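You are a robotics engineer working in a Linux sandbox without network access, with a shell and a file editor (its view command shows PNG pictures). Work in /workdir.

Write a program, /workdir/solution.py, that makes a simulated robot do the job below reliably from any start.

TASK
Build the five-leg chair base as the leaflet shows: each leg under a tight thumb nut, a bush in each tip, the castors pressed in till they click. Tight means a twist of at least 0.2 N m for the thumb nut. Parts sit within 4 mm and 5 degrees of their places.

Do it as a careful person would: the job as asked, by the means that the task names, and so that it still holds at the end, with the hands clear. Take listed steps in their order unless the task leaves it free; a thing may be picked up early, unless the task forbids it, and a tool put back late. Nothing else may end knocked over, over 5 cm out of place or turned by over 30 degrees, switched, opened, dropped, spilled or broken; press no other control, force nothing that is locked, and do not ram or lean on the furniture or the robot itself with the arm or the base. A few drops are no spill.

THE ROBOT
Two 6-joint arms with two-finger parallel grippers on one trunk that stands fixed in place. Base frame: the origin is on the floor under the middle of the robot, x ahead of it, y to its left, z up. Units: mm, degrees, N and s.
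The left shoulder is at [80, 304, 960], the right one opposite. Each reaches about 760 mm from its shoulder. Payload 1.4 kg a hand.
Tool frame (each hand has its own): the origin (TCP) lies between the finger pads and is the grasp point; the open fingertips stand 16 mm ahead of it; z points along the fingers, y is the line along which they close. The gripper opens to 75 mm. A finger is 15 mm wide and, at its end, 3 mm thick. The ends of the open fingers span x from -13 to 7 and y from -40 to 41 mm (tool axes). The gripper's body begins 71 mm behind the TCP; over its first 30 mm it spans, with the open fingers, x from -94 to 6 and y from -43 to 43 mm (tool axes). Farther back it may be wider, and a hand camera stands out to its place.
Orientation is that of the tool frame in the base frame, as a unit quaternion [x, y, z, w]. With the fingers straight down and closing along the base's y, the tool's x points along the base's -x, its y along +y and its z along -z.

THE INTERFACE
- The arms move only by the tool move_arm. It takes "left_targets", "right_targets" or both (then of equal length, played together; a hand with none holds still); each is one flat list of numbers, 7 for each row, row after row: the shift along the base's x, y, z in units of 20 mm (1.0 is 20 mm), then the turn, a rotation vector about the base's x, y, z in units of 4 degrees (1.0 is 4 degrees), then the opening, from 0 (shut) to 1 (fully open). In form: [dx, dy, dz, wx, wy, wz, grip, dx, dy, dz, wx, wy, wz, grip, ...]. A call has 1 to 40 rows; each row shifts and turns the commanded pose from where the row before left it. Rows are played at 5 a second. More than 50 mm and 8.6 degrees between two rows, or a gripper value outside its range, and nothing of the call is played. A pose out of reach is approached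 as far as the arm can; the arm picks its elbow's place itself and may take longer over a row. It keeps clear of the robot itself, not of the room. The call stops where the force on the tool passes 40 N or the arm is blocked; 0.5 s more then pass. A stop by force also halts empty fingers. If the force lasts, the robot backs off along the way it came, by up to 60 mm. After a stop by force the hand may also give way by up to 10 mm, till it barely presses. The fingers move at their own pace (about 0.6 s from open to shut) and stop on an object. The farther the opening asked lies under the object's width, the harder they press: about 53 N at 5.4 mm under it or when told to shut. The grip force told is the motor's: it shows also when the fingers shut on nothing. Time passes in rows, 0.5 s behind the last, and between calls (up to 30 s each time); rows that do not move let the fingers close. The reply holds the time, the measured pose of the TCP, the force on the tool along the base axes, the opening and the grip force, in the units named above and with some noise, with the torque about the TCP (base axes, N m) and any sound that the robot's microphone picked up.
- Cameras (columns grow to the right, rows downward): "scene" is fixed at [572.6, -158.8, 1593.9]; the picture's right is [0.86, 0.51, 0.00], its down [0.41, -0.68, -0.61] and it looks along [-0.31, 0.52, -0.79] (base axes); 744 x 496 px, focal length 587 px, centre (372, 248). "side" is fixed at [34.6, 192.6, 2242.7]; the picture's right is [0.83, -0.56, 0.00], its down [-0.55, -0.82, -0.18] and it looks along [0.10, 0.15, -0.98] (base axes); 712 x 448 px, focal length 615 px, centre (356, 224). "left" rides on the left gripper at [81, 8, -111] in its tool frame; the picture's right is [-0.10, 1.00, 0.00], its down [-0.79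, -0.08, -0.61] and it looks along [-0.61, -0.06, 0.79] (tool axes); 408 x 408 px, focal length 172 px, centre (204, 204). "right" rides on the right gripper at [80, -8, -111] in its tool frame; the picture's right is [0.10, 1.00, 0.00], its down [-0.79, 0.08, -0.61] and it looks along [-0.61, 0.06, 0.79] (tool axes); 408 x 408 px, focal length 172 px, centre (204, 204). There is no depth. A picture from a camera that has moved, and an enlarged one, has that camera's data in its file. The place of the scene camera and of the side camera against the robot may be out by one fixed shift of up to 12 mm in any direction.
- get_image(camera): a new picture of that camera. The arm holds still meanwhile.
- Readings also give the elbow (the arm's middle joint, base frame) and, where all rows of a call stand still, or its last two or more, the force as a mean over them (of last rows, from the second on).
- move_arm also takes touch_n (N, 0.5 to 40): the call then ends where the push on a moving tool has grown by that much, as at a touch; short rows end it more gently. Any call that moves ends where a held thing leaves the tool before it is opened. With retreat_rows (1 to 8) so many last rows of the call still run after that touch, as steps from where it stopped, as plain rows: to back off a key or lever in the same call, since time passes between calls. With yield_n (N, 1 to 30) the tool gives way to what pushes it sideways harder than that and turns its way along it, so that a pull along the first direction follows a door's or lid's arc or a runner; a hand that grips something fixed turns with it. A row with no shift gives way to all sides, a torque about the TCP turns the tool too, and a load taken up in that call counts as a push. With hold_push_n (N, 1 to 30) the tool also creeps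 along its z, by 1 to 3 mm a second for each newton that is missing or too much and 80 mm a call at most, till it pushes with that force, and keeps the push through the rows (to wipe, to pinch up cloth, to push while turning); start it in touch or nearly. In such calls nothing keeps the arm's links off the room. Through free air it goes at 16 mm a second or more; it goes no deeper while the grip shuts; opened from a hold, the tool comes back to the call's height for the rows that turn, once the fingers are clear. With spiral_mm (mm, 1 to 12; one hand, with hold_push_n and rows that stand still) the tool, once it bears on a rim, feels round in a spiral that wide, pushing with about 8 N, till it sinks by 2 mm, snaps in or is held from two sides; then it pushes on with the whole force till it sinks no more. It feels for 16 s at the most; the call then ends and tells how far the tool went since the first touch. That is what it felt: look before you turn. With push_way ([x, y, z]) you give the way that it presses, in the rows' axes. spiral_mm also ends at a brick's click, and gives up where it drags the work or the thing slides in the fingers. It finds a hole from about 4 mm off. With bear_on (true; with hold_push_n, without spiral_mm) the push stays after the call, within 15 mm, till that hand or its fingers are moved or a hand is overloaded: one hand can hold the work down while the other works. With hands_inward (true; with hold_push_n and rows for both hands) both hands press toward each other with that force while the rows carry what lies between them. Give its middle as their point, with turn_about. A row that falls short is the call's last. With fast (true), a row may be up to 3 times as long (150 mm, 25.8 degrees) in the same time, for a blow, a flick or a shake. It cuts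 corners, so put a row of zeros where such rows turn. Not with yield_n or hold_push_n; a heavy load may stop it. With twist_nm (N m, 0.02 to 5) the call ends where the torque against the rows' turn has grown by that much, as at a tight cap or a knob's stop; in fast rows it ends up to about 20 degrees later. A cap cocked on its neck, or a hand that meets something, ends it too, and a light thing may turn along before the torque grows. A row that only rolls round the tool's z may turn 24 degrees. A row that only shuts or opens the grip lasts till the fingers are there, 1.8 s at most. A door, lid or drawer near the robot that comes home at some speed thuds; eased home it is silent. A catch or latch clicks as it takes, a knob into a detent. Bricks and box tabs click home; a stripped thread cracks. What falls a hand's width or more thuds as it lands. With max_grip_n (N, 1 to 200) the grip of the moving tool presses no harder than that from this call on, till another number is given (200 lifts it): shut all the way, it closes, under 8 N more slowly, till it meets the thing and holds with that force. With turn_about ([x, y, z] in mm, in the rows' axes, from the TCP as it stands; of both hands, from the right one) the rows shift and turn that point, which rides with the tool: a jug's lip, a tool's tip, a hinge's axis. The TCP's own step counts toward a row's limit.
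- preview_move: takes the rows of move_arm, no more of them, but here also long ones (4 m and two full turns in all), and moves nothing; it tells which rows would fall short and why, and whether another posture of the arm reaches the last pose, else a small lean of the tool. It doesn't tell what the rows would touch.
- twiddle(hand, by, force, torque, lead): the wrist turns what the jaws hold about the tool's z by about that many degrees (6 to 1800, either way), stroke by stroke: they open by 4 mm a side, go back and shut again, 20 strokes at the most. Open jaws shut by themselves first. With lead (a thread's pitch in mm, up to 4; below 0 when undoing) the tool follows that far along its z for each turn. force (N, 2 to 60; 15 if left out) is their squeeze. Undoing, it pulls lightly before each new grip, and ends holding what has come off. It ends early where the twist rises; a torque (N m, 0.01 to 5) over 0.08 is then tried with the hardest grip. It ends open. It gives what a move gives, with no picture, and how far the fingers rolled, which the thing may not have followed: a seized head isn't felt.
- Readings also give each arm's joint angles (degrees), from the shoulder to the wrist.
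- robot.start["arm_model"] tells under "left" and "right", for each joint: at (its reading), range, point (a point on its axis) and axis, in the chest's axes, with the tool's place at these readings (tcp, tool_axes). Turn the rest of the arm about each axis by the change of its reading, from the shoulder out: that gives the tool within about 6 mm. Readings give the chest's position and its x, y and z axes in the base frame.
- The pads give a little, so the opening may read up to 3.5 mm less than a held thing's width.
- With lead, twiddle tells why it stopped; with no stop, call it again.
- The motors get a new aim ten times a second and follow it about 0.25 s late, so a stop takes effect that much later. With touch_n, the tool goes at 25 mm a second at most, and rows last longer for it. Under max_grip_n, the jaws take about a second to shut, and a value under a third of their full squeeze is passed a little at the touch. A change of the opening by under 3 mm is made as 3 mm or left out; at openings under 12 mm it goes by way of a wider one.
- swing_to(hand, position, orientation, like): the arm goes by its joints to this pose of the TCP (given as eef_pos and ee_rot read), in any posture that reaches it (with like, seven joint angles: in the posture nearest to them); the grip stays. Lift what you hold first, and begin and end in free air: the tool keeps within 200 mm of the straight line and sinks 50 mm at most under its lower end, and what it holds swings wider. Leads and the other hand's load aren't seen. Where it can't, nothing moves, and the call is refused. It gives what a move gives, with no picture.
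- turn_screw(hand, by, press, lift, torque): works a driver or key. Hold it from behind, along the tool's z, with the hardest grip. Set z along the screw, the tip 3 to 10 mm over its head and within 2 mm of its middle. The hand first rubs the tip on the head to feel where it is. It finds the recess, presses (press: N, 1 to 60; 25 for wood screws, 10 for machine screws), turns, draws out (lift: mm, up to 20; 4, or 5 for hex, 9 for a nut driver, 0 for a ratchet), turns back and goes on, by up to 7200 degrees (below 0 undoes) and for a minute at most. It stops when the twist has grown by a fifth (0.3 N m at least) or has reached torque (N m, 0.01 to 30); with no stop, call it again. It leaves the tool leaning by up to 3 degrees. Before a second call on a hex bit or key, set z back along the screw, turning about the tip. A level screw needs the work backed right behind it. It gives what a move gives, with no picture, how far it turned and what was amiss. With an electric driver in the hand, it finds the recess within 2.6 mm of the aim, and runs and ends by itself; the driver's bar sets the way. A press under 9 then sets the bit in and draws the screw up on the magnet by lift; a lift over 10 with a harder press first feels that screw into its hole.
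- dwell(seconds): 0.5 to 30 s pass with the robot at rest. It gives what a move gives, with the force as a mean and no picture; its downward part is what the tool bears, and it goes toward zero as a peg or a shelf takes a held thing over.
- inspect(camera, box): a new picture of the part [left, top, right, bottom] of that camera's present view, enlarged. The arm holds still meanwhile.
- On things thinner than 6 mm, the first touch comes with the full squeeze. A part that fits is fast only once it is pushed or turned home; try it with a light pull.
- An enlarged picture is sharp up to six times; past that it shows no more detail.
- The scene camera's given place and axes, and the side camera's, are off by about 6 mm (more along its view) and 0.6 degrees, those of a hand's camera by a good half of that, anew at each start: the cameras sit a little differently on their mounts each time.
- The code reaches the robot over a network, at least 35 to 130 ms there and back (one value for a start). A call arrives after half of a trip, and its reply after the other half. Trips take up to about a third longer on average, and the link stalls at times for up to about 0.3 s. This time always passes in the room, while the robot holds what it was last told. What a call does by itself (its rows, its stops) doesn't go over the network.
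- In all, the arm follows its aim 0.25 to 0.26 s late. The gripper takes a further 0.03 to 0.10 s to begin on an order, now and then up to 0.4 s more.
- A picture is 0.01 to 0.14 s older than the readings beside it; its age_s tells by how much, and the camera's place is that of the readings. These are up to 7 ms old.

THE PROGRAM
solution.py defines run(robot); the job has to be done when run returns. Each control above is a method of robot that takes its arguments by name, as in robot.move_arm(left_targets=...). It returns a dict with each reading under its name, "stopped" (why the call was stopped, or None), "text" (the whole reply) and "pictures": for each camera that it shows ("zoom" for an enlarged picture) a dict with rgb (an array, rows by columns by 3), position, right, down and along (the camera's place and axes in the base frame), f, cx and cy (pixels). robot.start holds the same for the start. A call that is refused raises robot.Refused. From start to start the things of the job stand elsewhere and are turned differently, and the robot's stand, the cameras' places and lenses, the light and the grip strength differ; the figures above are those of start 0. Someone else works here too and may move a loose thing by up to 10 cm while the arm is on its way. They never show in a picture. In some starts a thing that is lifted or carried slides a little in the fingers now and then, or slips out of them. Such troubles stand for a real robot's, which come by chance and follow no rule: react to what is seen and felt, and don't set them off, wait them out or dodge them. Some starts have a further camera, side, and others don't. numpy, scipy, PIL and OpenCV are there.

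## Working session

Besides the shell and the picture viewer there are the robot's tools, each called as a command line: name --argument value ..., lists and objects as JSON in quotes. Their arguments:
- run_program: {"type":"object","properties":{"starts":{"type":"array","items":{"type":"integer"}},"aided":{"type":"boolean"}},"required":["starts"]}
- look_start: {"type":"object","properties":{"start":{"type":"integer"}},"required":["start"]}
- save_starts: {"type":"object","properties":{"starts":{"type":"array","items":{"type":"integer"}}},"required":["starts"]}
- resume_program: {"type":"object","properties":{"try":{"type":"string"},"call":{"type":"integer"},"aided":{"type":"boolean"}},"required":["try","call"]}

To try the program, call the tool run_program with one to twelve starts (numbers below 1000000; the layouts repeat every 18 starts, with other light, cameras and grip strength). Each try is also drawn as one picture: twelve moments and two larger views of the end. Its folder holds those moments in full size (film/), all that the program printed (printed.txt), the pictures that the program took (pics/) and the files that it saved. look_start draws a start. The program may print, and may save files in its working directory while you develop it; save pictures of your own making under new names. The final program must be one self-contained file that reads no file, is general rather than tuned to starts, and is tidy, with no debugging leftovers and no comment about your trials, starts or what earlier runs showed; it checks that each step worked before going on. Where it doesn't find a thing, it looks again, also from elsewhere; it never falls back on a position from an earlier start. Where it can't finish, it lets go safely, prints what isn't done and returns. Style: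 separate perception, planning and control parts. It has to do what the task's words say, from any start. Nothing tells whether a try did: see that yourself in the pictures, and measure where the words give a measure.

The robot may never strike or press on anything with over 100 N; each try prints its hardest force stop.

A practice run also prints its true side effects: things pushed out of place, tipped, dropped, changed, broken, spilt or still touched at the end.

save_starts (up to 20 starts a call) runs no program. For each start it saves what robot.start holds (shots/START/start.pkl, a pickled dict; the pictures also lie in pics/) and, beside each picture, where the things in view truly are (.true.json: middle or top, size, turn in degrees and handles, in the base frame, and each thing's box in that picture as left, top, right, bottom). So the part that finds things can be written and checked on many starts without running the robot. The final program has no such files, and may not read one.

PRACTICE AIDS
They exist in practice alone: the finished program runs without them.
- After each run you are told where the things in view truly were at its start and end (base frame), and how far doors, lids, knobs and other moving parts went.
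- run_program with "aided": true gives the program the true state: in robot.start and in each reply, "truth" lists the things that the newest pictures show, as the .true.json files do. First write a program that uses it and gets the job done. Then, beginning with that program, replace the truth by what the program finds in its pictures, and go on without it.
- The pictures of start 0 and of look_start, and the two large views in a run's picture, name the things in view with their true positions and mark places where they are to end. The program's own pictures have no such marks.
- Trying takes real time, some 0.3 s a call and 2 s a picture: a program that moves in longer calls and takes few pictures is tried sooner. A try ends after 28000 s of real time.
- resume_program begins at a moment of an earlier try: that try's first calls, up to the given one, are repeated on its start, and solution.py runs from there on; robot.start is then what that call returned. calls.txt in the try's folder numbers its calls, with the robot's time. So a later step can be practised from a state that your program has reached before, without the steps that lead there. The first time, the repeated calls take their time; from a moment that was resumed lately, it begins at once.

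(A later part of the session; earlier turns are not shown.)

```bash
cd /workdir; cat m/60_control.py m/70_looking.py m/80_job.py
```

```text
# =============================================================================
# Control
# =============================================================================

class Arm:
    """One arm: its readings, its true pose and its moves.

    Friction makes a joint trail its command, the more the heavier its load, and the arm's
    weight pulls it off by BIAS, so every path is played with that much lead. Where a place has to
    be hit closely, all joints run one way over the last stretch, which leaves their friction known.
    """

    LAG = np.array([0.3, 0.75, 0.25, 0.6, 0.62, 0.55])
    LAG_PER_LOAD = np.array([0.0, 0.07, 0.11, 0.4, 0.9, 0.0])       # degrees / N m
    BIAS = np.array([0.0, -0.26, -0.15, 0.0, 0.05, 0.0])
    STIFFNESS = np.array([80.0, 80.0, 80.0, 10.0, 10.0, 10.0])      # N m / rad
    LAST_STRETCH = 20.0
    ROW_SHIFT, ROW_TURN, MAX_ROWS = 48.0, 8.3, 40
    RESOLUTION = np.repeat([0.1, 0.01], 3)                          # of a row

    def __init__(self, robot, side, picture):
        self.robot, self.side, self.lens = robot, side, Lens(picture)
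        self.take_readings(robot.start)
        self.command, self.grip = forward(side, self.joints), self.width
        self.errors = ArmErrors(side, inverse(self.command) @ stated_camera_pose(picture))
        self.sense, self.correction = np.zeros(6), np.eye(4)
        self.aim = np.zeros(3)                  # how far off a goal round about here the arm has to be sent
        self.stretch = None                     # the joints at the end of the last approach, and their way
        self.load, self.hold = None, None       # the part in the fingers and its pose in the tool frame
        self.clicked = False
        self.anchor()

    # ---- readings and true poses

    def take_readings(self, reply):
        joints, position, quaternion, force, moment = (
            np.array(reply[f"{self.side}_{name}"], float)
            for name in ("joint angles", "eef_pos", "ee_rot", "contact_force", "moment"))
        joints = np.delete(joints, 2)
        pose = make_pose(position, Rotation.from_quat(quaternion).as_matrix())
        weights = np.array([1.0, 1.0, 1.0, 0.5, 0.5, 0.5])
        slopes = jacobian(self.side, joints) * weights[:, None]
        miss = difference(pose, forward(self.side, joints)) * weights
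        self.joints = joints + np.linalg.solve(slopes.T @ slopes + np.eye(6), slopes.T @ miss)
        self.force, self.moment = force, moment
        self.width, self.squeeze = reply[f"{self.side}_grip_width"], reply[f"{self.side}_finger_force"]

    def tool_at(self, joints):
        return self.correction @ self.errors.links(joints, self.sense)[-1]

    @property
    def tool(self):
        return self.tool_at(self.joints)

    def joints_for(self, tool):
        return within_limits(self.errors.joints_for(inverse(self.correction) @ tool))

    def correct(self, camera):
        """Takes the camera's fitted pose as the truth round about here."""
        self.correction = camera.pose @ inverse(self.tool @ self.errors.mount()) @ self.correction

    @property
    def load_pose(self):
        return self.tool @ self.hold

    def points(self):
        """Points on the hand and on what it holds (tool frame)."""
        load = transform(self.hold, self.load.shape.points[::3]) if self.load else np.zeros((0, 3))
        return np.r_[finger_points(self.width), hand_points(self.side, self.width), load]

    # ---- pictures

    def view(self, picture, camera=None):
        """A view of this arm's camera, in which the hand itself is hidden."""
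        view = View(picture, camera or Camera(self.tool @ self.errors.mount()))
        for corners in hand_hulls(self.width):
            view.hide(transform(view.camera.pose @ inverse(self.errors.mount()), corners), 1.0)
        return view

    def picture(self):
        return self.robot.get_image(camera=self.side)["pictures"][self.side]

    def look(self):
        return self.view(self.picture())

    def look_at(self, point, radius, camera=None):
        """An enlarged view round a point, or None where the camera does not cover it."""
        camera = camera or Camera(self.tool @ self.errors.mount())
        box = self.lens.box_round(transform(inverse(camera.pose), point), radius)
        return box and self.view(self.robot.inspect(camera=self.side, box=box)["pictures"]["zoom"], camera)

    # ---- moves

    def call(self, name, **options):
        reply = getattr(self.robot, name)(**options)
        self.take_readings(reply)
        self.clicked |= any(sound in reply["text"].partition("heard")[2] for sound in ("snap", "click"))
        return reply

    def send(self, commands, grip=None, **options):
        """Plays commanded joint angles, a row for each; returns why the arm was stopped, if it was."""
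        self.grip = float(np.clip(self.grip if grip is None else grip, 0, FULL_OPENING))
        rows, pace = [], 3 if options.get("fast") else 1
        for goal in forward(self.side, commands):
            step = difference(goal, self.command) / pace
            for left in range(int(max(length(step[:3]) / self.ROW_SHIFT, length(step[3:]) / self.ROW_TURN)) + 1, 0, -1):
                step = np.round(difference(goal, self.command) / left / self.RESOLUTION) * self.RESOLUTION
                self.command = nudge(step, self.command[:3, 3]) @ self.command
                rows.append(np.r_[step[:3] / 20, step[3:] / 4, self.grip / FULL_OPENING])
        for first in range(0, len(rows), self.MAX_ROWS):
            targets = np.concatenate(rows[first:first + self.MAX_ROWS]).tolist()
            stopped = self.call("move_arm", **{f"{self.side}_targets": targets}, **options)["stopped"]
            if stopped:
                self.anchor()
                if self.load and "left the tool" in stopped:
                    raise Trouble(f"the {self.load.kind} slipped out of the fingers")
                return stopped
        return None

    def anchor(self):
        """Sets the command anew to where the arm is, as a stop leaves it unknown."""
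        goal, self.command = forward(self.side, within_limits(self.joints + self.BIAS)), forward(self.side, self.joints)
        with contextlib.suppress(self.robot.Refused):
            self.call("swing_to", hand=self.side, position=goal[:3, 3].tolist(),
                      orientation=Rotation.from_matrix(goal[:3, :3]).as_quat().tolist(),
                      like=np.insert(self.joints, 2, 0).tolist())
            self.command = goal

    def lag(self, joints):
        return self.LAG + self.LAG_PER_LOAD * abs(gravity_torques(self.side, joints))

    def lead(self, force, point=None):
        """How far the joints' commands must run ahead for a point on the tool (base frame) to push so."""
        return np.degrees(np.degrees(jacobian(self.side, self.joints, point)[:3].T @ force) / 1000 / self.STIFFNESS)

    def go(self, path, grip=None, rest=2, force=None, since=None, again=True):
        """Moves along a path of joint readings that leads on from here, or from since, pushing with that force."""
        commands, joints, run = [], self.joints if since is None else since, np.zeros(6)
        ahead = self.BIAS + (0 if force is None else self.lead(force))
        for target, lag in zip(path, self.lag(path)):
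            step, joints = target - joints, target
            self.sense = np.clip(self.sense + step / 0.1, -1, 1)
            run = np.where(run * step < 0, 0, run) + step
            commands.append(target + ahead + lag * np.clip(run / 0.05, -1, 1))
        stopped = self.send(commands + commands[-1:] * rest, grip)
        if stopped and again and self.joints[2] < STRETCHED:
            self.go(path[length(path - self.joints).argmin():], grip, rest, force, again=False)
        elif stopped:
            raise Trouble(f"the {self.side} arm was {stopped}")

    def lift(self, height, step=8.0):
        self.go(self.line(raised(self.errors, self.tool, height), step))

    def push(self, goal, force, point=None, stir=0.0):
        """Aims for a goal close by, and pushes with that force besides; stir is a level force that goes once round."""
        joints = self.joints_for(goal)
        ways = np.sign(joints - self.joints) * (abs(joints - self.joints) > 0.3)
        self.sense = np.where(ways, ways, self.sense)
        turns = np.arange(0, 406, 45.0) if stir else []
        forces = [force + transform(turn_z(turn), [stir, 0, 0]) for turn in turns] + [force] * 3
        ease = joints + self.BIAS + self.lag(joints) * ways
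        return self.send([ease + self.lead(each, point) for each in forces])

    def set_grip(self, grip, rows=3, **options):
        """Opens or shuts the fingers while the joints are left at ease."""
        return self.send([self.joints + self.BIAS] * rows, grip, **options)

    def line(self, goal, step=12.0):
        """Joint readings along the straight line from the tool's true pose to the goal."""
        start = self.tool
        way = difference(goal, start)
        count = int(max(length(way[:3]), 4 * length(way[3:])) / step) + 1
        joints = self.joints_for(np.array([blend(start, goal, k / count) for k in range(count + 1)]))
        sense = np.clip(self.sense + (joints[-1] - joints[0]) / 0.1, -1, 1)
        return joints[1:] + ArmErrors.BACKLASH * sense

    def approach(self, goal, point, touching=False):
        """Brings a point (tool frame) straight down to its place at the goal; returns by how much it misses that."""
        target = transform(goal, point)
        end = self.joints_for(shift(*self.aim) @ goal)
        way = one_way_down(self.side, end, target, self.LAST_STRETCH)
        end = end + ArmErrors.BACKLASH * np.sign(way)
        self.go(np.r_[self.line(self.tool_at(end - way))[:-1], [end - way], np.linspace(end - way, end, 9)])
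        self.stretch = end, way
        miss = transform(self.tool, point) - target
        self.aim -= 0.55 * np.clip(miss, -3, 3) * [1, 1, not touching]
        return miss

    def go_on(self):
        """Carries the last approach on by a step that the shoulder's friction cannot swallow."""
        start, way = self.stretch
        self.stretch = start + way * 0.6 / max(way[1], 1.4), way
        self.go(np.linspace(start, self.stretch[0], 4)[1:], since=start)

    def lower(self, goal, point, tolerance=1.6):
        """Approaches a pose till the point (tool frame) lands close enough."""
        for spare in (0.0, 0.4, 0.8, 1.2, 1.7, 2.3, 3.0):
            miss = self.approach(goal, point)
            if length(miss * [1, 1, 0.7]) < tolerance + spare:
                return
            if miss[2] > 10 - 1.5 * spare:
                break
        raise Trouble("the hand met something on its way down")

    def release(self, spare, lift):
        """Eases the joints, opens the fingers by that much and lifts them away."""
        self.set_grip(0, 2)
        self.load = None
        self.set_grip(self.width + spare)
        self.lift(lift)


# =============================================================================
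# Control: moving the cameras about and keeping the scene up to date
# =============================================================================

PARKINGS = [{"left": 55, "right": -55}, {"left": 105, "right": -55}, {"left": 5, "right": -100}]
# Poses from which an arm learns its errors: reach, swing, height, roll, tilt, way of the tilt.
TOUR = [(340, 0, 210, 0, 0, 0), (380, 22, 160, -70, 0, 0), (400, -18, 160, 70, 0, 0), (440, 0, 140, 20, 30, 0),
        (360, 12, 160, -30, 25, -90), (300, -12, 190, 40, 20, 90), (450, 0, 120, -60, 0, 0),
        (560, -8, 170, 0, 35, 0), (330, 0, 120, 0, 0, 0)]
TILE = 300.0


def close_ups(kind, pose):
    """The middles and radii of the close looks that tell the pose of a part."""
    if kind == "leg":
        return [(transform(pose, [x, 0, LEG_HEIGHT / 2]), 34) for x in (LEG_HOLE, LEG_SOCKET)]
    return [(transform(pose, MIDDLES[kind]), SIZES[kind] + 12)]


class Workshop:
    """The robot with its arms and cameras, and what it knows of the scene."""

    def __init__(self, robot):
        pictures = robot.start["pictures"]
        self.robot = robot
        self.arms = {side: Arm(robot, side, pictures[side]) for side in MIRROR}
        self.fixed = {name: (Lens(picture), Camera(stated_camera_pose(picture)))
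                      for name, picture in pictures.items() if name not in MIRROR}
        self.parking, self.parked, self.scene = PARKINGS[0], set(), None

    # ---- getting about

    def travel(self, arm, tool, grip=None, rest=2):
        """Takes the tool to a pose by a free route, while the other arm keeps out of the way."""
        self.park(*[other for other in self.arms.values() if other is not arm])
        self.parked.discard(arm.side)
        self._drive(arm, tool, grip, rest)

    def park(self, *arms):
        for arm in arms:
            if arm.side not in self.parked:
                self._drive(arm, hand_pose(arm.side, 240, self.parking[arm.side], 1010, tilt=5), None, 0)
                self.parked.add(arm.side)

    def _drive(self, arm, tool, grip, rest):
        arm.correction, arm.aim = np.eye(4), np.zeros(3)
        goal = arm.joints_for(tool)
        if self.scene is None:
            path = joint_line(arm.joints, goal)
        else:
            path = plan_route(arm.errors, arm.joints, goal, arm.points(), self.scene.relief())
        arm.go(path, grip, rest)

    # ---- first finding the work

    def fixed_view(self, name, picture=None):
        """A view of a fixed camera in which the arms are hidden."""
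        picture = picture or self.robot.get_image(camera=name)["pictures"][name]
        return self.hide_arms(View(picture, self.fixed[name][1]))

    def hide_arms(self, view, but=None):
        for arm in self.arms.values():
            for corners in arm_hulls(arm.errors.links(arm.joints)) * (arm is not but):
                view.hide(corners, 5)
        return view

    def locate(self):
        """Finds the hub, the board and the leaflet, parking the arms elsewhere if they hide them."""
        for self.parking in PARKINGS:
            self.parked.clear()
            self.park(*self.arms.values())
            views = [self.fixed_view(name) for name in self.fixed]
            found = [(view, *find_hub(view)) for view in views]
            view, hub, fit = max(found, key=lambda entry: entry[2].hits[entry[1]])
            if fit.support() > 0.6 and fit.seen[hub] > 250:
                board, fit = find_board(view, hub)
                if fit.support() > 0.5:
                    break
        else:
            raise Trouble("the hub and its board were not found")
        board.pose = board.pose @ turn_z(180 * (heading(board.pose[:3, 0]) ** 2 > 110 ** 2))
        hub.pose = shift(z=board.position[2] - hub.position[2]) @ hub.pose
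        for other in views:
            if other is not view:
                find_camera(other, [board, hub], loosely(15, 1.5) ** 2)
        self.scene = Scene(board, hub, find_leaflet(views, board))
< truncated lines 301-329 >
...s, errors.camera_covariance(arm.joints, arm.sense), screens)
        if fit.support() < 0.5 or sum(fit.seen.values()) < 80:
            return False
        fit = Fit([view], bodies, {view.camera: loosely(5, 1), hub: sliding(0.5, 0.1)}, (4, 3, 2, 2), screens)
        errors.learn(arm.joints, arm.sense, view.camera.pose, fit.covariance(view.camera))
        return True

    def get_ready(self):
        self.locate()
        scene, (left, right) = self.scene, self.arms.values()
        self.calibrate(left, scene.hub.position)
        scene.mount.pose = left.errors.foot()
        scene.settle()
        right.errors.values[:3] = left.errors.values[:3]
        self.calibrate(right, transform(scene.board.pose, [-60, -290, 0]))

    # ---- finding the parts

    def tiles(self):
        """Middles of squares that cover the board and the table round it, the likeliest first."""
        places = [(x, y, 0) for y in (-170, -450, 320, 80) for x in (180, -110)]
        return list(transform(self.scene.board.pose, places))

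    def survey(self, centres, half=TILE / 2, distance=380.0, asides=(-17, 17), thorough=False):
        """Finds the loose parts in squares round the centres, from the fixed cameras and the nearer hand's."""
        views = []
        self.park(*self.arms.values())
        for centre, (name, (lens, camera)) in itertools.product(centres, self.fixed.items()):
            box = lens.box_round(transform(inverse(camera.pose), centre), 1.36 * half)
            if box:
                views.append(self.fixed_view(name, self.robot.inspect(camera=name, box=box)["pictures"]["zoom"]))
        for centre, aside in itertools.product(centres, asides):
            arm = min(self.arms.values(), key=lambda arm: length(centre - shoulder(arm.side)))
            tool = lookout(arm, centre, distance, aside, self.scene.relief())
            if tool is not None:
                self.travel(arm, tool, FULL_OPENING)
                wide = self.observe(arm)[0][0]
                views.append(arm.look_at(centre, 1.15 * half, wide.camera) or wide)
        for centre in centres:
            find_parts(views, self.scene, centre, half, thorough)
        self.scene.drop_phantoms()
        self.scene.surveyed = True

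    # ---- close looks

    def observe(self, arm, free=None, spots=(), screens=()):
        """Fits the hand's camera and the free bodies to a wide view and to close ones of the spots."""
        scene, free = self.scene, free or {}
        wide = arm.look()
        views = [wide] + [view for view in (arm.look_at(*spot, wide.camera) for spot in spots) if view]
        freedom = {wide.camera: np.linalg.cholesky(arm.errors.camera_covariance(arm.joints, arm.sense)), **free}
        bodies = list({body: None for body in [scene.board, scene.hub, *free]})
        screens, hub_before = [scene.mount, *scene.bodies(), *screens], scene.hub.pose
        if arm.load:
            screens.append(Body(arm.load.kind, arm.load_pose))
        fit = Fit([wide], bodies, freedom, screens=screens)
        if spots:
            fit = Fit(views, bodies, freedom, (10, 7, 5, 3, 2, 2), screens)
        scene.carry(scene.hub.pose @ inverse(hub_before), but=bodies)
        arm.correct(wide.camera)
        return views, fit

    def recheck(self, arm, part):
        """Looks at a loose part from close by and notes what is truly there; tells whether it is this part."""
        scene, before = self.scene, part.pose
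        free = {part: sliding(4, 0 if stands(part.kind, part.pose) else 5)}
        views, _ = self.observe(arm, free, [(middle(part), SIZES[part.kind] + 12)])
        views = views if part.kind == "leg" else views[-1:]
        scene.loose.remove(part)
        screens = [scene.mount, *scene.bodies()]
        found = refit(views, part, screens)
        if found.support < 0.7:
            floor = Relief(scene.level - BOARD_THICKNESS).plus([scene.board])
            place = transform(before, [LEG_HOLE, 0, 0] if part.kind == "leg" else MIDDLES[part.kind])
            other = identify(views, np.r_[place[:2], floor.top(place)], floor, screens)
            if other and other.merit > 1.15 * found.merit + 5:
                found = other
        if not believable(found, screens):
            return False
        if found.kind == part.kind:
            part.pose, part.merit, part.support = found.pose, max(part.merit, found.merit), found.support
            found = part
        scene.loose.append(found)
        return found is part

    def measure_hold(self, arm, least_support=0.45, guesses=(), views=None):
        """Notes how the part lies in the fingers."""
        views = views or self.observe(arm, spots=close_ups(arm.load.kind, arm.load_pose))[0]
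        part = held_part(views, arm.load.kind, arm.tool, list(guesses) or [arm.hold], self.scene.bodies())
        if part.support < least_support:
            raise Trouble(f"the {part.kind} does not show in the fingers")
        if part.support > 0.45:
            arm.hold = inverse(arm.tool) @ part.pose

    # ---- looks at the hub and its seats

    def watch_seat(self, arm, kind, place):
        """Looks closely at a seat and at the part over it or in it, and refits what bears that seat."""
        scene, seat = self.scene, self.scene.seat(kind, place)
        spots = close_ups(kind, arm.load_pose if arm.load else seat)
        if arm.load and kind != "leg":
            spots = [(transform(seat, TIPS[kind]) + (ENTRY[kind] + 8) * UP, 30)] + spots * (kind == "castor")
        bearers = [scene.fitted[other, place] for other in BEARERS[kind]]
        on_hub = [inverse(scene.hub.pose) @ body.pose for body in bearers]
        free = {scene.hub: sliding(2, 1), **{body: sliding(1.5, body.kind == "leg") for body in bearers}}
        views, fit = self.observe(arm, free, spots, [] if arm.load else [Body(kind, seat)])
        if fit.support(scene.hub) < 0.5 and not (bearers and fit.support(bearers[-1]) > 0.6):
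            self.relocate_hub(arm)
            raise Trouble("the hub is not where it was")
        for body, before in zip(bearers, on_hub):
            if not scene.could_sit(body, place):
                body.pose = scene.hub.pose @ before if body.kind == "leg" else scene.seat(body.kind, place)
        if arm.load and bearers and fit.seen[bearers[-1]] > 60 and fit.support(bearers[-1]) < 0.25:
            raise Trouble(f"the {bearers[-1].kind} does not show under the {kind}")
        return views

    def examine(self, arm, kind, place):
        """Notes what the empty hand's camera shows in a seat: a fitted part, a loose one, or none."""
        scene, key = self.scene, (kind, place)
        scene.fitted.pop(key, None)
        scene.loose = [part for part in scene.loose if part.kind != kind or scene.place_under(kind, part.pose) != place]
        part = occupant(self.watch_seat(arm, kind, place), scene, kind, place)
        home = scene.is_home(kind, place, part.pose)
        if part.support < (0.4 if home and key in scene.fast else 0.55):
            return None
        if home and (key in scene.fast or kind in ("leg", "bush")):
            scene.fit(part, place)
        else:
            scene.loose.append(part)
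        return part

    def visit(self, kind, place):
        """Examines a seat from one side and, unless its part is home, from the other."""
        scene, arm = self.scene, self.arms["left"]
        for aside in (22, -22):
            tool = lookout(arm, transform(scene.seat(kind, place), MIDDLES[kind]), 260, aside, scene.relief())
            if tool is not None:
                self.travel(arm, tool, FULL_OPENING)
                self.examine(arm, kind, place)
            if (kind, place) in scene.fitted:
                return
        if not any(scene.place_under(kind, part.pose) == place for part in scene.supply(kind)):
            scene.fast.discard((kind, place))
            if kind == "castor":
                self.visit("bush", place)

    def relocate_hub(self, arm):
        """Finds the hub again from the hand above it, first near where it is thought to be."""
        scene, hub, view = self.scene, self.scene.hub, arm.look()
        for steps in (np.arange(-30, 31, 5.0), np.arange(-120, 121, 7.5)):
            x, y, turn = grid(steps, steps, np.arange(-35, 36, 1.5))
            poses = shift(x, y) @ hub.pose @ turn_z(turn)
            found, fit = best_of([view], "hub", poses, sliding(8, 3), 4, scene.loose)
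            if fit.support() > (0.4 if scene.fitted else 0.55):
                scene.carry(found.pose @ inverse(hub.pose))
                return self.observe(arm, {hub: sliding(3, 2)})
        raise Trouble("the hub does not show")


# =============================================================================
# The job
# =============================================================================

class Job:
    """Fits the parts kind by kind, and gets back to a known state after each trouble."""

    MOVES = 30              # at most, for each kind of part
    HUB_SHIFTS = 6
    SEARCHES = [(300.0, (-30, 30)), (240.0, (-35, 0, 35)), (340.0, (-10, 42))]      # distance and angles aside

    def __init__(self, robot):
        self.robot, self.shop = robot, Workshop(robot)
        self.arms = list(self.shop.arms.values())
        self.scene = self.handler = None
        self.failures = []          # tool poses of moves that went wrong
        self.seat = None            # kind and place at which a hand is at work
        self.counts = collections.Counter()

    def do(self):
        shop = self.shop
        shop.get_ready()
        self.scene, self.handler = shop.scene, Handler(shop)
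        shop.survey(shop.tiles())
        self.place_hub()
        self.work()
        for place in PLACES:
            if ("castor", place) in self.scene.fitted:
                self.seat = "castor", place
                self.attempt(shop.visit, *self.seat)
        self.work()

    def place_hub(self):
        while self.counts["hub"] < self.HUB_SHIFTS and (way := hub_goal(self.scene)) is not None:
            self.counts["hub"] += 1
            self.attempt(self.handler.shift_hub, self.shop.arms["left"], way)

    def work(self):
        """Goes on with the first kind of part that is still wanted somewhere, till there is none."""
        while kinds := [kind for kind in ORDER if self.scene.open_places(kind) and self.counts[kind] < self.MOVES]:
            self.counts[kinds[0]] += 1
            self.advance(kinds[0])

    def advance(self, kind):
        places = self.scene.open_places(kind)
        if kind == "castor":
            overhangs = self.scene.overhangs(self.scene.hub.pose)
            places = [place for place in places if overhangs[place] < SAFE_OVERHANG]
            if not places:
                self.place_hub()
        move = choose_move(self.scene, self.arms, kind, places or self.scene.open_places(kind), self.failures)
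        if move is None:
            self.search(kind)
        elif not self.attempt(self.carry_out, move):
            self.failures.append(move.tools[0])

    def carry_out(self, move):
        if isinstance(move, Drag):
            return self.handler.drag(move)
        arm, kind = move.arm, move.part.kind
        place = self.scene.place_under(kind, move.part.pose)
        self.seat = None if place is None else (kind, place)
        guesses = self.handler.grasp(move)
        if not guesses:
            return None
        if self.seat:
            self.counts[self.seat] += 1
            if kind == "castor" and self.counts[self.seat] > 2:
                self.scene.askew.add(self.seat)
            return Seating(self.shop, arm, place, arm.load_pose).finish()
        self.handler.pick_up(arm, guesses)
        move.planner.relief = self.scene.relief()
        place, pose = move.planner.destination(arm)
        if place is None:
            return self.handler.put_down(arm, pose)
        self.seat, seating = (kind, place), Seating(self.shop, arm, place, pose)
        seating.enter()
        return seating.finish()

    def search(self, kind):
        """Looks into the open seats and over the whole table, each time from elsewhere; at last gives the kind up."""
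        number = self.counts[kind, "searches"]
        self.counts[kind, "searches"] += 1
        if number == len(self.SEARCHES):
            self.counts[kind] = self.MOVES
            return
        for place in self.scene.open_places(kind):
            self.attempt(self.shop.visit, kind, place)
        if self.scene.open_places(kind):
            self.attempt(self.shop.survey, self.shop.tiles(), TILE / 2, *self.SEARCHES[number], True)

    def attempt(self, step, *arguments):
        try:
            step(*arguments)
            return True
        except (Trouble, self.robot.Refused) as trouble:
            print(f"trouble: {trouble}")
            self.recover()
            return False
        finally:
            self.seat = None

    def recover(self):
        """Frees the hands, and looks again round where they were and at the seat they worked at."""
        shop, scene = self.shop, self.scene
        places = [np.r_[arm.tool[:2, 3], scene.level] for arm in self.arms if arm.side not in shop.parked]
        for _ in range(4):
            try:
                self.clear_hands()
                if self.seat:
                    shop.visit(*self.seat)
                for half, distance, asides, thorough in ((130, 330, (-17, 17), False), (170, 300, (-32, 32), True)):
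                    if not thorough or any(scene.missing(kind) > 0 for kind in ORDER):
                        shop.survey(places, half, distance, asides, thorough)
                return
            except (Trouble, self.robot.Refused) as trouble:
                print(f"trouble: {trouble}")
        raise Trouble("the hands do not get clear")

    def clear_hands(self):
        for arm in self.arms:
            if arm.side not in self.shop.parked:
                self.handler.get_clear(arm)

    def finish(self):
        """Leaves the hands empty and out of the way, and tells what is not done."""
        with contextlib.suppress(Trouble, self.robot.Refused):
            if any(arm.load for arm in self.arms):
                self.clear_hands()
        with contextlib.suppress(Trouble, self.robot.Refused):
            self.shop.park(*self.arms)
        fitted = collections.Counter(kind for kind, _ in (self.scene.fitted if self.scene else ()))
        for kind in ORDER:
            if fitted[kind] < len(PLACES):
                print(f"not done: {len(PLACES) - fitted[kind]} of the {len(PLACES)} places lack their {kind}")
        for (kind, place), part in self.scene.fitted.items() if self.scene else ():
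            if abs(swing := self.scene.swing(kind, place, part.pose)) > 5:
                print(f"not done: a {kind} is in, but turned by {abs(swing):.0f} degrees")


def run(robot):
    job = Job(robot)
    try:
        job.do()
    except (Trouble, robot.Refused) as trouble:
        print(f"gave up: {trouble}")
    job.finish()
```

```bash
cd /workdir; cat m/30_vision.py m/45_scene.py
```

```text
# =============================================================================
# Perception: fitting models to the edges in pictures
# =============================================================================

class Camera:
    """The pose of a camera (x right, y down, z ahead), shared by its pictures."""

    def __init__(self, pose):
        self.pose = np.array(pose)

    @property
    def position(self):
        return self.pose[:3, 3]


class Lens:
    """What a camera covers when its picture is not enlarged."""

    def __init__(self, picture):
        self.focal, self.centre = picture["f"], np.array([picture["cx"], picture["cy"]])
        self.size = np.array(picture["rgb"].shape[1::-1])

    def box_round(self, point, radius):
        """The part of the picture that holds a ball round this point (camera frame), if any."""
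        pixel = self.centre + self.focal * point[:2] / max(point[2], 1e-3)
        if (pixel < 0).any() or (pixel > self.size).any():
            return None
        share = np.clip(2 * radius * self.focal * length(point) / point[2] ** 2 / self.size.min(), 1 / 6, 1)
        corner = np.clip(pixel - share * self.size / 2, 0, (1 - share) * self.size)
        return np.r_[corner, corner + share * self.size].tolist()


def stated_camera_pose(picture):
    axes = np.array([picture["right"], picture["down"], picture["along"]], float).T
    return make_pose(picture["position"], Rotation.from_matrix(axes).as_matrix())


class View:
    """One picture, with its brightness and warmth (red over blue) on a log scale."""

    def __init__(self, picture, camera):
        self.camera, self.rgb = camera, picture["rgb"]
        self.focal, self.centre = picture["f"], np.array([picture["cx"], picture["cy"]])
        self.size = np.array(self.rgb.shape[1::-1])
        logs = np.log(self.rgb.astype(np.float32) + 20)
        channels = np.dstack([logs.mean(2), 1.2 * (logs[..., 0] - logs[..., 2])])
        self.channels = cv2.GaussianBlur(channels, (0, 0), 0.7)
        self.hidden = np.zeros(self.rgb.shape[:2], np.uint8)

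    def local(self, points):
        return (points - self.camera.position) @ self.camera.pose[:3, :3]

    def project(self, points):
        """Pixel places of points; those behind the camera land far outside."""
        local = self.local(points)
        return self.centre + self.focal * local[..., :2] / np.maximum(local[..., 2:], 1e-3)

    def on_level(self, pixels, height):
        """The points at that height which show at these pixels."""
        flat = (np.asarray(pixels, float) - self.centre) / self.focal
        rays = np.concatenate([flat, np.ones_like(flat[..., :1])], -1) @ self.camera.pose[:3, :3].T
        drop = np.minimum(rays[..., 2:], -1e-3)
        return self.camera.position + rays * (height - self.camera.position[2]) / drop

    def scale(self, point):
        """Pixels to a millimetre at that point."""
        return self.focal / max(self.local(point)[2], 20.0)

    def shows(self, pixels, border=0):
        inside = ((pixels >= border) & (pixels < self.size - border)).all(-1)
        cells = np.where(inside[..., None], pixels, 0).astype(int)
        return inside & (self.hidden[cells[..., 1], cells[..., 0]] == 0)

    def sample(self, image, pixels):
        """Values of an image of this view's size at pixel places (rows of places)."""
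        places = np.clip(pixels - 0.5, -1e4, 1e4).astype(np.float32)
        return cv2.remap(image, places[..., 0], places[..., 1], cv2.INTER_LINEAR,
                         borderMode=cv2.BORDER_REPLICATE)

    def cover(self, mask, corners, margin):
        """Marks in a mask the convex hull of these points, widened by margin (mm)."""
        corners = corners[self.local(corners)[:, 2] > 15]
        if len(corners) >= 3:
            hull = cv2.convexHull(np.clip(self.project(corners), -3e4, 3e4).astype(np.int32))
            cv2.fillConvexPoly(mask, hull, 1)
            cv2.polylines(mask, [hull], True, 1, int(np.clip(2 * margin * self.scale(corners.mean(0)), 1, 200)))

    def hide(self, corners, margin):
        self.cover(self.hidden, corners, margin)

    def slopes(self):
        return [cv2.Sobel(self.channels, cv2.CV_32F, dx, 1 - dx, scale=0.125) for dx in (1, 0)]

    def responses(self, tolerance):
        """For eight directions, how surely an edge of that direction lies within tolerance (pixels)."""
        slopes = self.slopes()
        across = [length(slopes[0] * np.cos(a) + slopes[1] * np.sin(a)).astype(np.float32)
                  for a in np.radians(22.5 * np.arange(8))]
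        disc = cv2.getStructuringElement(cv2.MORPH_ELLIPSE, (tolerance | 1, tolerance | 1))
        layers = []
        for k in range(8):
            strength = np.clip((across[k] - 1.6 * across[k - 4] - 0.01) / 0.035, 0, 1) * (self.hidden == 0)
            strength = cv2.GaussianBlur(cv2.dilate(strength, disc), (0, 0), 0.4 * tolerance)
            layers.append(strength - 0.7 * cv2.blur(strength, (8 * tolerance + 9,) * 2))
        return np.array(layers, np.float16)

    def agreement(self, points, tangents, tolerance):
        """How well edge points (any array of them) lie on edges; 0 where they do not show."""
        pixels, _, normals = edge_normals(self, points, tangents)
        shown = self.shows(pixels)
        cells = np.where(shown[..., None], pixels, 0).astype(int)
        directions = np.round(heading(normals) / 22.5).astype(int) % 8
        return self.responses(tolerance)[directions, cells[..., 1], cells[..., 0]].astype(np.float32) * shown


def crossing(solid, starts, ways):
    """At which multiples of their ways rays enter and leave a solid (enter >= leave: they miss it)."""
    pose, half, is_round = solid
    starts, ways = (starts - pose[:3, 3]) @ pose[:3, :3], ways @ pose[:3, :3]
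    ways[abs(ways) < 1e-9] = 1e-9
    ends = np.stack([(-half - starts) / ways, (half - starts) / ways])
    enter, leave = ends.min(0).max(1), ends.max(0).min(1)
    if is_round:
        a, b = (ways[:, :2] ** 2).sum(1), (starts[:, :2] * ways[:, :2]).sum(1)
        root = np.sqrt(np.maximum(b * b - a * ((starts[:, :2] ** 2).sum(1) - half[0] ** 2), 0))
        enter, leave = np.maximum(enter, (-b - root) / a), np.minimum(leave, (root - b) / a)
    return enter, leave


def inside(points, solids, margin=0.0):
    """Which of the points lie within margin of one of the solids."""
    result = np.zeros(points.shape[:-1], bool)
    for pose, half, is_round in solids:
        local = (points - pose[:3, 3]) @ pose[:3, :3]
        result |= (abs(local) < half + margin).all(-1) & (length(local[..., :2]) * is_round < half[0] + margin)
    return result


def blocked(points, eye, solids):
    """Which of the points lie behind or inside one of the solids, seen from eye."""
    result = np.zeros(len(points), bool)
    rays = eye - points
    sights = unit(rays)
    for pose, half, is_round in solids:
        offsets = pose[:3, 3] - points
        along = np.maximum((offsets * sights).sum(1), 0)
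        near = np.flatnonzero(~result & ((offsets ** 2).sum(1) - along ** 2 < half @ half))
        if len(near):
            enter, leave = crossing((pose, half - 0.2, is_round), points[near], rays[near])
            result[near] = (leave > np.maximum(enter, 0)) & (enter < 1)
    return result


CHAMFER_DEPTH = 2.0         # an edge sunk this little under a face still shows


def visible_edges(view, body, solids):
    """Edge points and tangents of a body, in its own frame, that show in a view."""
    points, tangents = body.shape.edges(transform(inverse(body.pose), view.camera.position))
    placed = transform(body.pose, points)
    keep = np.flatnonzero(view.shows(view.project(placed), 3))
    nearer = placed[keep] + CHAMFER_DEPTH * unit(view.camera.position - placed[keep])
    keep = keep[~blocked(nearer, view.camera.position, solids)]
    return points[keep], tangents[keep]


def edge_normals(view, points, tangents):
    pixels = view.project(points)
    along = unit(view.project(points + 0.1 * tangents) - pixels)
    return pixels, along, np.stack([-along[..., 1], along[..., 0]], -1)


def match_edges(view, points, tangents, reach):
    """For each model point the edge within reach (pixels) across it: place, normal, weight."""
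    pixels, along, normals = edge_normals(view, points, tangents)
    steps = np.arange(-reach - 1, reach + 1.1, 0.5)
    lines = pixels[:, None] + steps[:, None] * normals[:, None]
    profiles = sum(view.sample(view.channels, lines + aside * along[:, None]) for aside in (-1.5, 0, 1.5)) / 3
    slopes, steps = length(profiles[:, 2:] - profiles[:, :-2]), steps[2:-2]
    before, middle, after = slopes[:, :-2], slopes[:, 1:-1], slopes[:, 2:]
    merit = (middle >= before) * (middle >= after) * np.sqrt(middle) * np.exp(-1.4 * (steps / reach) ** 2)
    best = np.arange(len(points)), merit.argmax(1)
    bend = np.minimum(before[best] - 2 * middle[best] + after[best], -1e-9)
    offsets = steps[best[1]] + np.clip(0.25 * (before[best] - after[best]) / bend, -0.5, 0.5)
    weights = np.clip((middle[best] - 0.02) / 0.05, 0, 1) * (merit[best] > 0)
    return pixels + offsets[:, None] * normals, normals, weights


def loosely(shift_mm, turn_deg):
    return np.diag([shift_mm] * 3 + [turn_deg] * 3).astype(float)


def sliding(shift_mm, turn_deg):
    return np.diag([shift_mm, shift_mm, 0, 0, 0, turn_deg]).astype(float)


def hinged(frame, origin, spreads):
    """The freedom of a body with this origin to shift along and turn about the axes of a frame."""
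    axes = frame[:3, :3]
    levers = np.radians(np.cross(axes.T, origin - frame[:3, 3])).T
    return np.block([[axes, levers], [np.zeros((3, 3)), axes]]) * spreads


class Fit:
    """Moves cameras and bodies until the bodies' edges lie on those in the views.

    freedom maps each camera or body that may move to a 6 x 6 matrix whose columns
    are its likely shifts and turns. Bodies under screens only hide others.
    """

    EDGE_NOISE, SHAPE_NOISE = 0.6, 0.3          # pixels and mm

    def __init__(self, views, bodies, freedom, reaches=(8, 6, 4, 3, 2, 2), screens=()):
        self.views, self.bodies = views, bodies
        self.screens = [body for body in screens if body not in bodies]
        self.columns = {thing: slice(6 * k, 6 * k + 6) for k, thing in enumerate(freedom)}
        self.freedom, self.starts = freedom, {thing: thing.pose for thing in freedom}
        self.state = np.zeros(6 * len(freedom))
        self.information = np.eye(len(self.state))
        for number, reach in enumerate(reaches):
            if number % 2 == 0:
                self._choose_edges()
            matches = self._match(reach)
            for _ in range(3 if freedom else 0):
                self._step(matches, reach)
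        self._rate(self._match(2.5))

    def _choose_edges(self):
        solids = [solid for body in self.bodies + self.screens for solid in body.solids()]
        edges = [(view, body, *visible_edges(view, body, solids))
                 for view in self.views for body in self.bodies]
        self.edges = [entry for entry in edges if len(entry[2])]

    def _match(self, reach):
        return [match_edges(view, transform(body.pose, points), tangents @ body.pose[:3, :3].T, reach)
                for view, body, points, tangents in self.edges]

    def _step(self, matches, reach):
        information, pull = np.eye(len(self.state)), self.state.copy()
        for (view, body, points, _), (places, normals, weights) in zip(self.edges, matches):
            placed = transform(body.pose, points)
            local = view.local(placed)
            misses = ((view.project(placed) - places) * normals).sum(1)
            slopes = np.c_[normals, -(normals * local[:, :2]).sum(1) / local[:, 2]]
            slopes = (slopes * view.focal / local[:, 2:]) @ view.camera.pose[:3, :3].T
            rows = np.zeros((len(points), len(self.state)))
            for thing, sign in ((body, 1), (view.camera, -1)):
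                if thing in self.freedom:
                    turns = np.radians(np.cross(placed - thing.position, slopes))
                    rows[:, self.columns[thing]] = sign * np.c_[slopes, turns] @ self.freedom[thing]
            noise = np.hypot(self.EDGE_NOISE, self.SHAPE_NOISE * view.focal / local[:, 2])
            weights = weights / (1 + (misses / np.maximum(noise, reach / 4)) ** 2) / noise ** 2
            information += rows.T @ (rows * weights[:, None])
            pull += rows.T @ (weights * misses)
        self.state -= np.linalg.solve(information, pull)
        self.information = information
        for thing, start in self.starts.items():
            thing.pose = nudge(self.freedom[thing] @ self.state[self.columns[thing]], start[:3, 3]) @ start

    def _rate(self, matches):
        self.seen = {body: 0 for body in self.bodies}
        self.hits = {body: 0.0 for body in self.bodies}
        for (view, body, points, _), (places, _, weights) in zip(self.edges, matches):
            misses = length(view.project(transform(body.pose, points)) - places)
            tolerance = 0.9 + 0.2 * view.scale(body.position)
            self.seen[body] += len(points)
            self.hits[body] += (weights * (misses < tolerance)).sum()

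    def support(self, body=None):
        """The share of a body's visible edge points (or of all) that lie on an edge."""
        bodies = self.bodies if body is None else [body]
        return sum(self.hits[b] for b in bodies) / max(sum(self.seen[b] for b in bodies), 1)

    def covariance(self, thing):
        columns, freedom = self.columns[thing], self.freedom[thing]
        return freedom @ np.linalg.inv(self.information)[columns, columns] @ freedom.T


def grid(*axes):
    """All combinations of the values of the axes, as one array for each axis."""
    return [values.ravel() for values in np.meshgrid(*axes)]


def find_camera(view, bodies, covariance, screens=()):
    """Fits a view's camera to known bodies, after a search over its turn if that is unsure."""
    camera, start = view.camera, view.camera.pose
    reach = min(2.5 * np.sqrt(np.diag(covariance)[3:].max()), 10.5)
    if reach > 1.5:
        solids = [solid for body in [*bodies, *screens] for solid in body.solids()]
        edges = [(body.pose, *visible_edges(view, body, solids)) for body in bodies]
        points = np.concatenate([transform(pose, points) for pose, points, _ in edges])[::2]
        tangents = np.concatenate([tangents @ pose[:3, :3].T for pose, _, tangents in edges])[::2]
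        steps = np.arange(-reach, reach + 0.1, 1.3)
        turns = Rotation.from_rotvec(np.transpose(grid(steps, steps, steps)), degrees=True).as_matrix()
        scores = view.agreement((points - camera.position) @ turns + camera.position, tangents @ turns, 4).sum(1)
        starts = [make_pose(camera.position, turns[k] @ start[:3, :3]) for k in np.argsort(-scores)[[0, 3, 9]]]
        freedom = loosely(12, 2)
    else:
        starts, freedom = [start], 2 * np.linalg.cholesky(covariance)
    results = []
    for camera.pose in starts:
        results.append((Fit([view], bodies, {camera: freedom}, (9, 7, 5, 4, 3, 2, 2), screens), camera.pose))
    fit, camera.pose = max(results, key=lambda result: sum(result[0].hits.values()))
    return fit


# =============================================================================
# Perception: what is known of the work place
# =============================================================================

PLACES = range(5)
SPOKES = turn_z(72.0 * np.array(PLACES))
BEARERS = {"leg": (), "nut": (), "bush": ("leg",), "castor": ("leg", "bush")}
# The point of a part that meets the stud or enters the hole first.
TIPS = {"leg": np.array([LEG_HOLE, 0, 0]), "nut": np.zeros(3), "bush": np.zeros(3), "castor": -CASTOR_STEM * UP}
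# How far above its seat a part meets the stud or the rim.
ENTRY = {"leg": STUD_TOP - CHANNEL_FLOOR, "nut": STUD_TOP - CHANNEL_FLOOR - LEG_HEIGHT, "bush": BUSH_BODY,
         "castor": CASTOR_STEM}
# How far a part in its seat may be shifted along and turned about the axes at its tip.
PLAY = {"leg": [0.7, 0.7, 1, 0.5, 0.5, 1.5], "nut": [0.6, 0.6, 2, 0.5, 0.5, 0], "bush": [0.6, 0.6, 2, 1, 1, 0],
        "castor": [0.6, 0.6, 2, 1, 1, 5]}


class Scene:
    """The fixtures, the parts that lie about, and those that are fitted (by kind and place)."""

    def __init__(self, board, hub, leaflet):
        self.board, self.hub, self.leaflet = board, hub, leaflet
        self.mount = Body("mount", np.eye(4))
        self.loose, self.fitted = [], {}
        self.fast = set()           # the nuts that were felt tight and the castors that clicked
        self.askew = set()          # the castors that would not be swivelled outward
        self.surveyed = False
        self.settle()

    @property
    def level(self):
        return self.board.position[2]

    def settle(self):
        """Maps the things that do not move."""
        self.ground = Relief(self.level - BOARD_THICKNESS).plus(
            [self.board, self.leaflet, self.mount, Body("offside", self.board.pose)])

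    def assembly(self):
        return [self.hub, *self.fitted.values()]

    def bodies(self):
        return [self.board, *self.assembly(), *self.loose]

    def relief(self, without=()):
        """The heights of all but the given bodies; before the survey, all lies under a blanket."""
        relief = self.ground.plus([body for body in self.assembly() + self.loose if body not in without])
        if not self.surveyed:
            relief.heights = np.maximum(relief.heights, self.level + 90)
        return relief

    def seat(self, kind, place):
        """The pose in which a part of this kind is to end at that place."""
        spoke = self.hub.pose @ SPOKES[place]
        if kind == "leg":
            return spoke @ shift(STUD_RADIUS - LEG_HOLE, 0, CHANNEL_FLOOR)
        if kind == "nut":
            return spoke @ shift(STUD_RADIUS, 0, CHANNEL_FLOOR + LEG_HEIGHT)
        if kind == "bush":
            return self.fitted["leg", place].pose @ shift(LEG_SOCKET, 0, LEG_HEIGHT - BUSH_BODY)
        return shift(*self.fitted["bush", place].position + BUSH_HEIGHT * UP) @ turn_z(heading(spoke[:3, 0]))

    def offset(self, kind, place, pose):
        """Where the tip of a part with this pose is, from where it is to end."""
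        return transform(pose, TIPS[kind]) - transform(self.seat(kind, place), TIPS[kind])

    def swing(self, kind, place, pose):
        """How far a part with this pose is turned about the upright from its seat; a round one never is."""
        return (kind not in ROUND) * wrap(heading(pose[:3, 0]) - heading(self.seat(kind, place)[:3, 0]))

    def is_home(self, kind, place, pose):
        turns = angle_between(pose[:3, 2], UP), self.swing(kind, place, pose) * ((kind, place) not in self.askew)
        return length(self.offset(kind, place, pose)) < 2.6 and np.hypot(*turns) < 3.5

    def could_sit(self, part, place):
        """Whether the pose of a fitted leg or bush lies within the play of its seat."""
        where = part.kind, place, part.pose
        return length(self.offset(*where)) < 1.8 and abs(self.swing(*where)) < 2

    def fit(self, part, place):
        """Notes a part as fitted, with the swing with which it was seen as far as its seat allows."""
        seat, swing = self.seat(part.kind, place), self.swing(part.kind, place, part.pose)
        swing = np.clip(swing, -1.5, 1.5) if part.kind == "leg" else swing
        part.pose = about_upright(transform(seat, TIPS[part.kind]), swing) @ seat
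        self.fitted[part.kind, place] = part

    def place_under(self, kind, pose):
        """The open place in whose seat a part with this pose stands, if there is one."""
        for place in self.open_places(kind):
            offset = self.offset(kind, place, pose)
            if length(offset[:2]) < 3.5 and offset[2] < ENTRY[kind] + 2 and pose[2, 2] > 0.97:
                return place
        return None

    def overhangs(self, hubs):
        """How far each socket lies beyond the board's edge, for one or many poses of the hub."""
        sockets = transform(inverse(self.board.pose) @ hubs, transform(SPOKES, [SOCKET_RADIUS, 0, 0]))
        return (abs(sockets[..., :2]) - BOARD_HALF).max(-1)

    def open_places(self, kind):
        """The places that lack a part of this kind and have what must be there before it."""
        before = ORDER[:ORDER.index(kind)]
        return [place for place in PLACES if (kind, place) not in self.fitted
                and all((other, place) in self.fitted for other in before)]

    def missing(self, kind):
        """How many parts of this kind are nowhere known."""
        return len(PLACES) - sum(body.kind == kind for body in self.bodies())

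    def supply(self, kind):
        """The loose parts of a kind; of too many, the most clearly seen."""
        parts = sorted((part for part in self.loose if part.kind == kind), key=lambda part: -part.merit)
        return parts[:len(parts) + self.missing(kind)]

    def drop_phantoms(self):
        """Forgets faintly seen parts of which there would be too many."""
        self.loose = [part for part in self.loose if part.support > 0.72 or part in self.supply(part.kind)]

    def carry(self, motion, but=()):
        """Moves the hub and all that is fitted to it."""
        for body in self.assembly():
            if body not in but:
                body.pose = motion @ body.pose


def occupant(views, scene, kind, place):
    """The part of this kind that best explains the views of a seat, be it home or not."""
    seat = scene.seat(kind, place)
    tip, poses = transform(seat, TIPS[kind]), seat[None]
    if kind == "leg":
        yaw, pitch = grid(np.arange(-30, 31, 3.0), np.arange(0, 10, 3.0))
        poses = about_upright(tip, yaw) @ seat @ shift(LEG_SOCKET) @ turn_y(pitch) @ shift(-LEG_SOCKET)
    if kind == "castor":
        poses = about_upright(tip, np.arange(0, 360, 6.0)) @ seat
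    rough = best_rated(views[1:] or views, kind, poses, np.outer(np.arange(0, ENTRY[kind] + 1, 1.5), UP))
    home, *others = (fit_part(views if kind == "leg" else views[1:] or views, kind, pose,
                              hinged(pose @ shift(*TIPS[kind]), pose[:3, 3], PLAY[kind]), scene.bodies())
                     for pose in (seat, *rough))
    other = most_telling(others)
    return other if other.merit > home.merit + 6 else home
```

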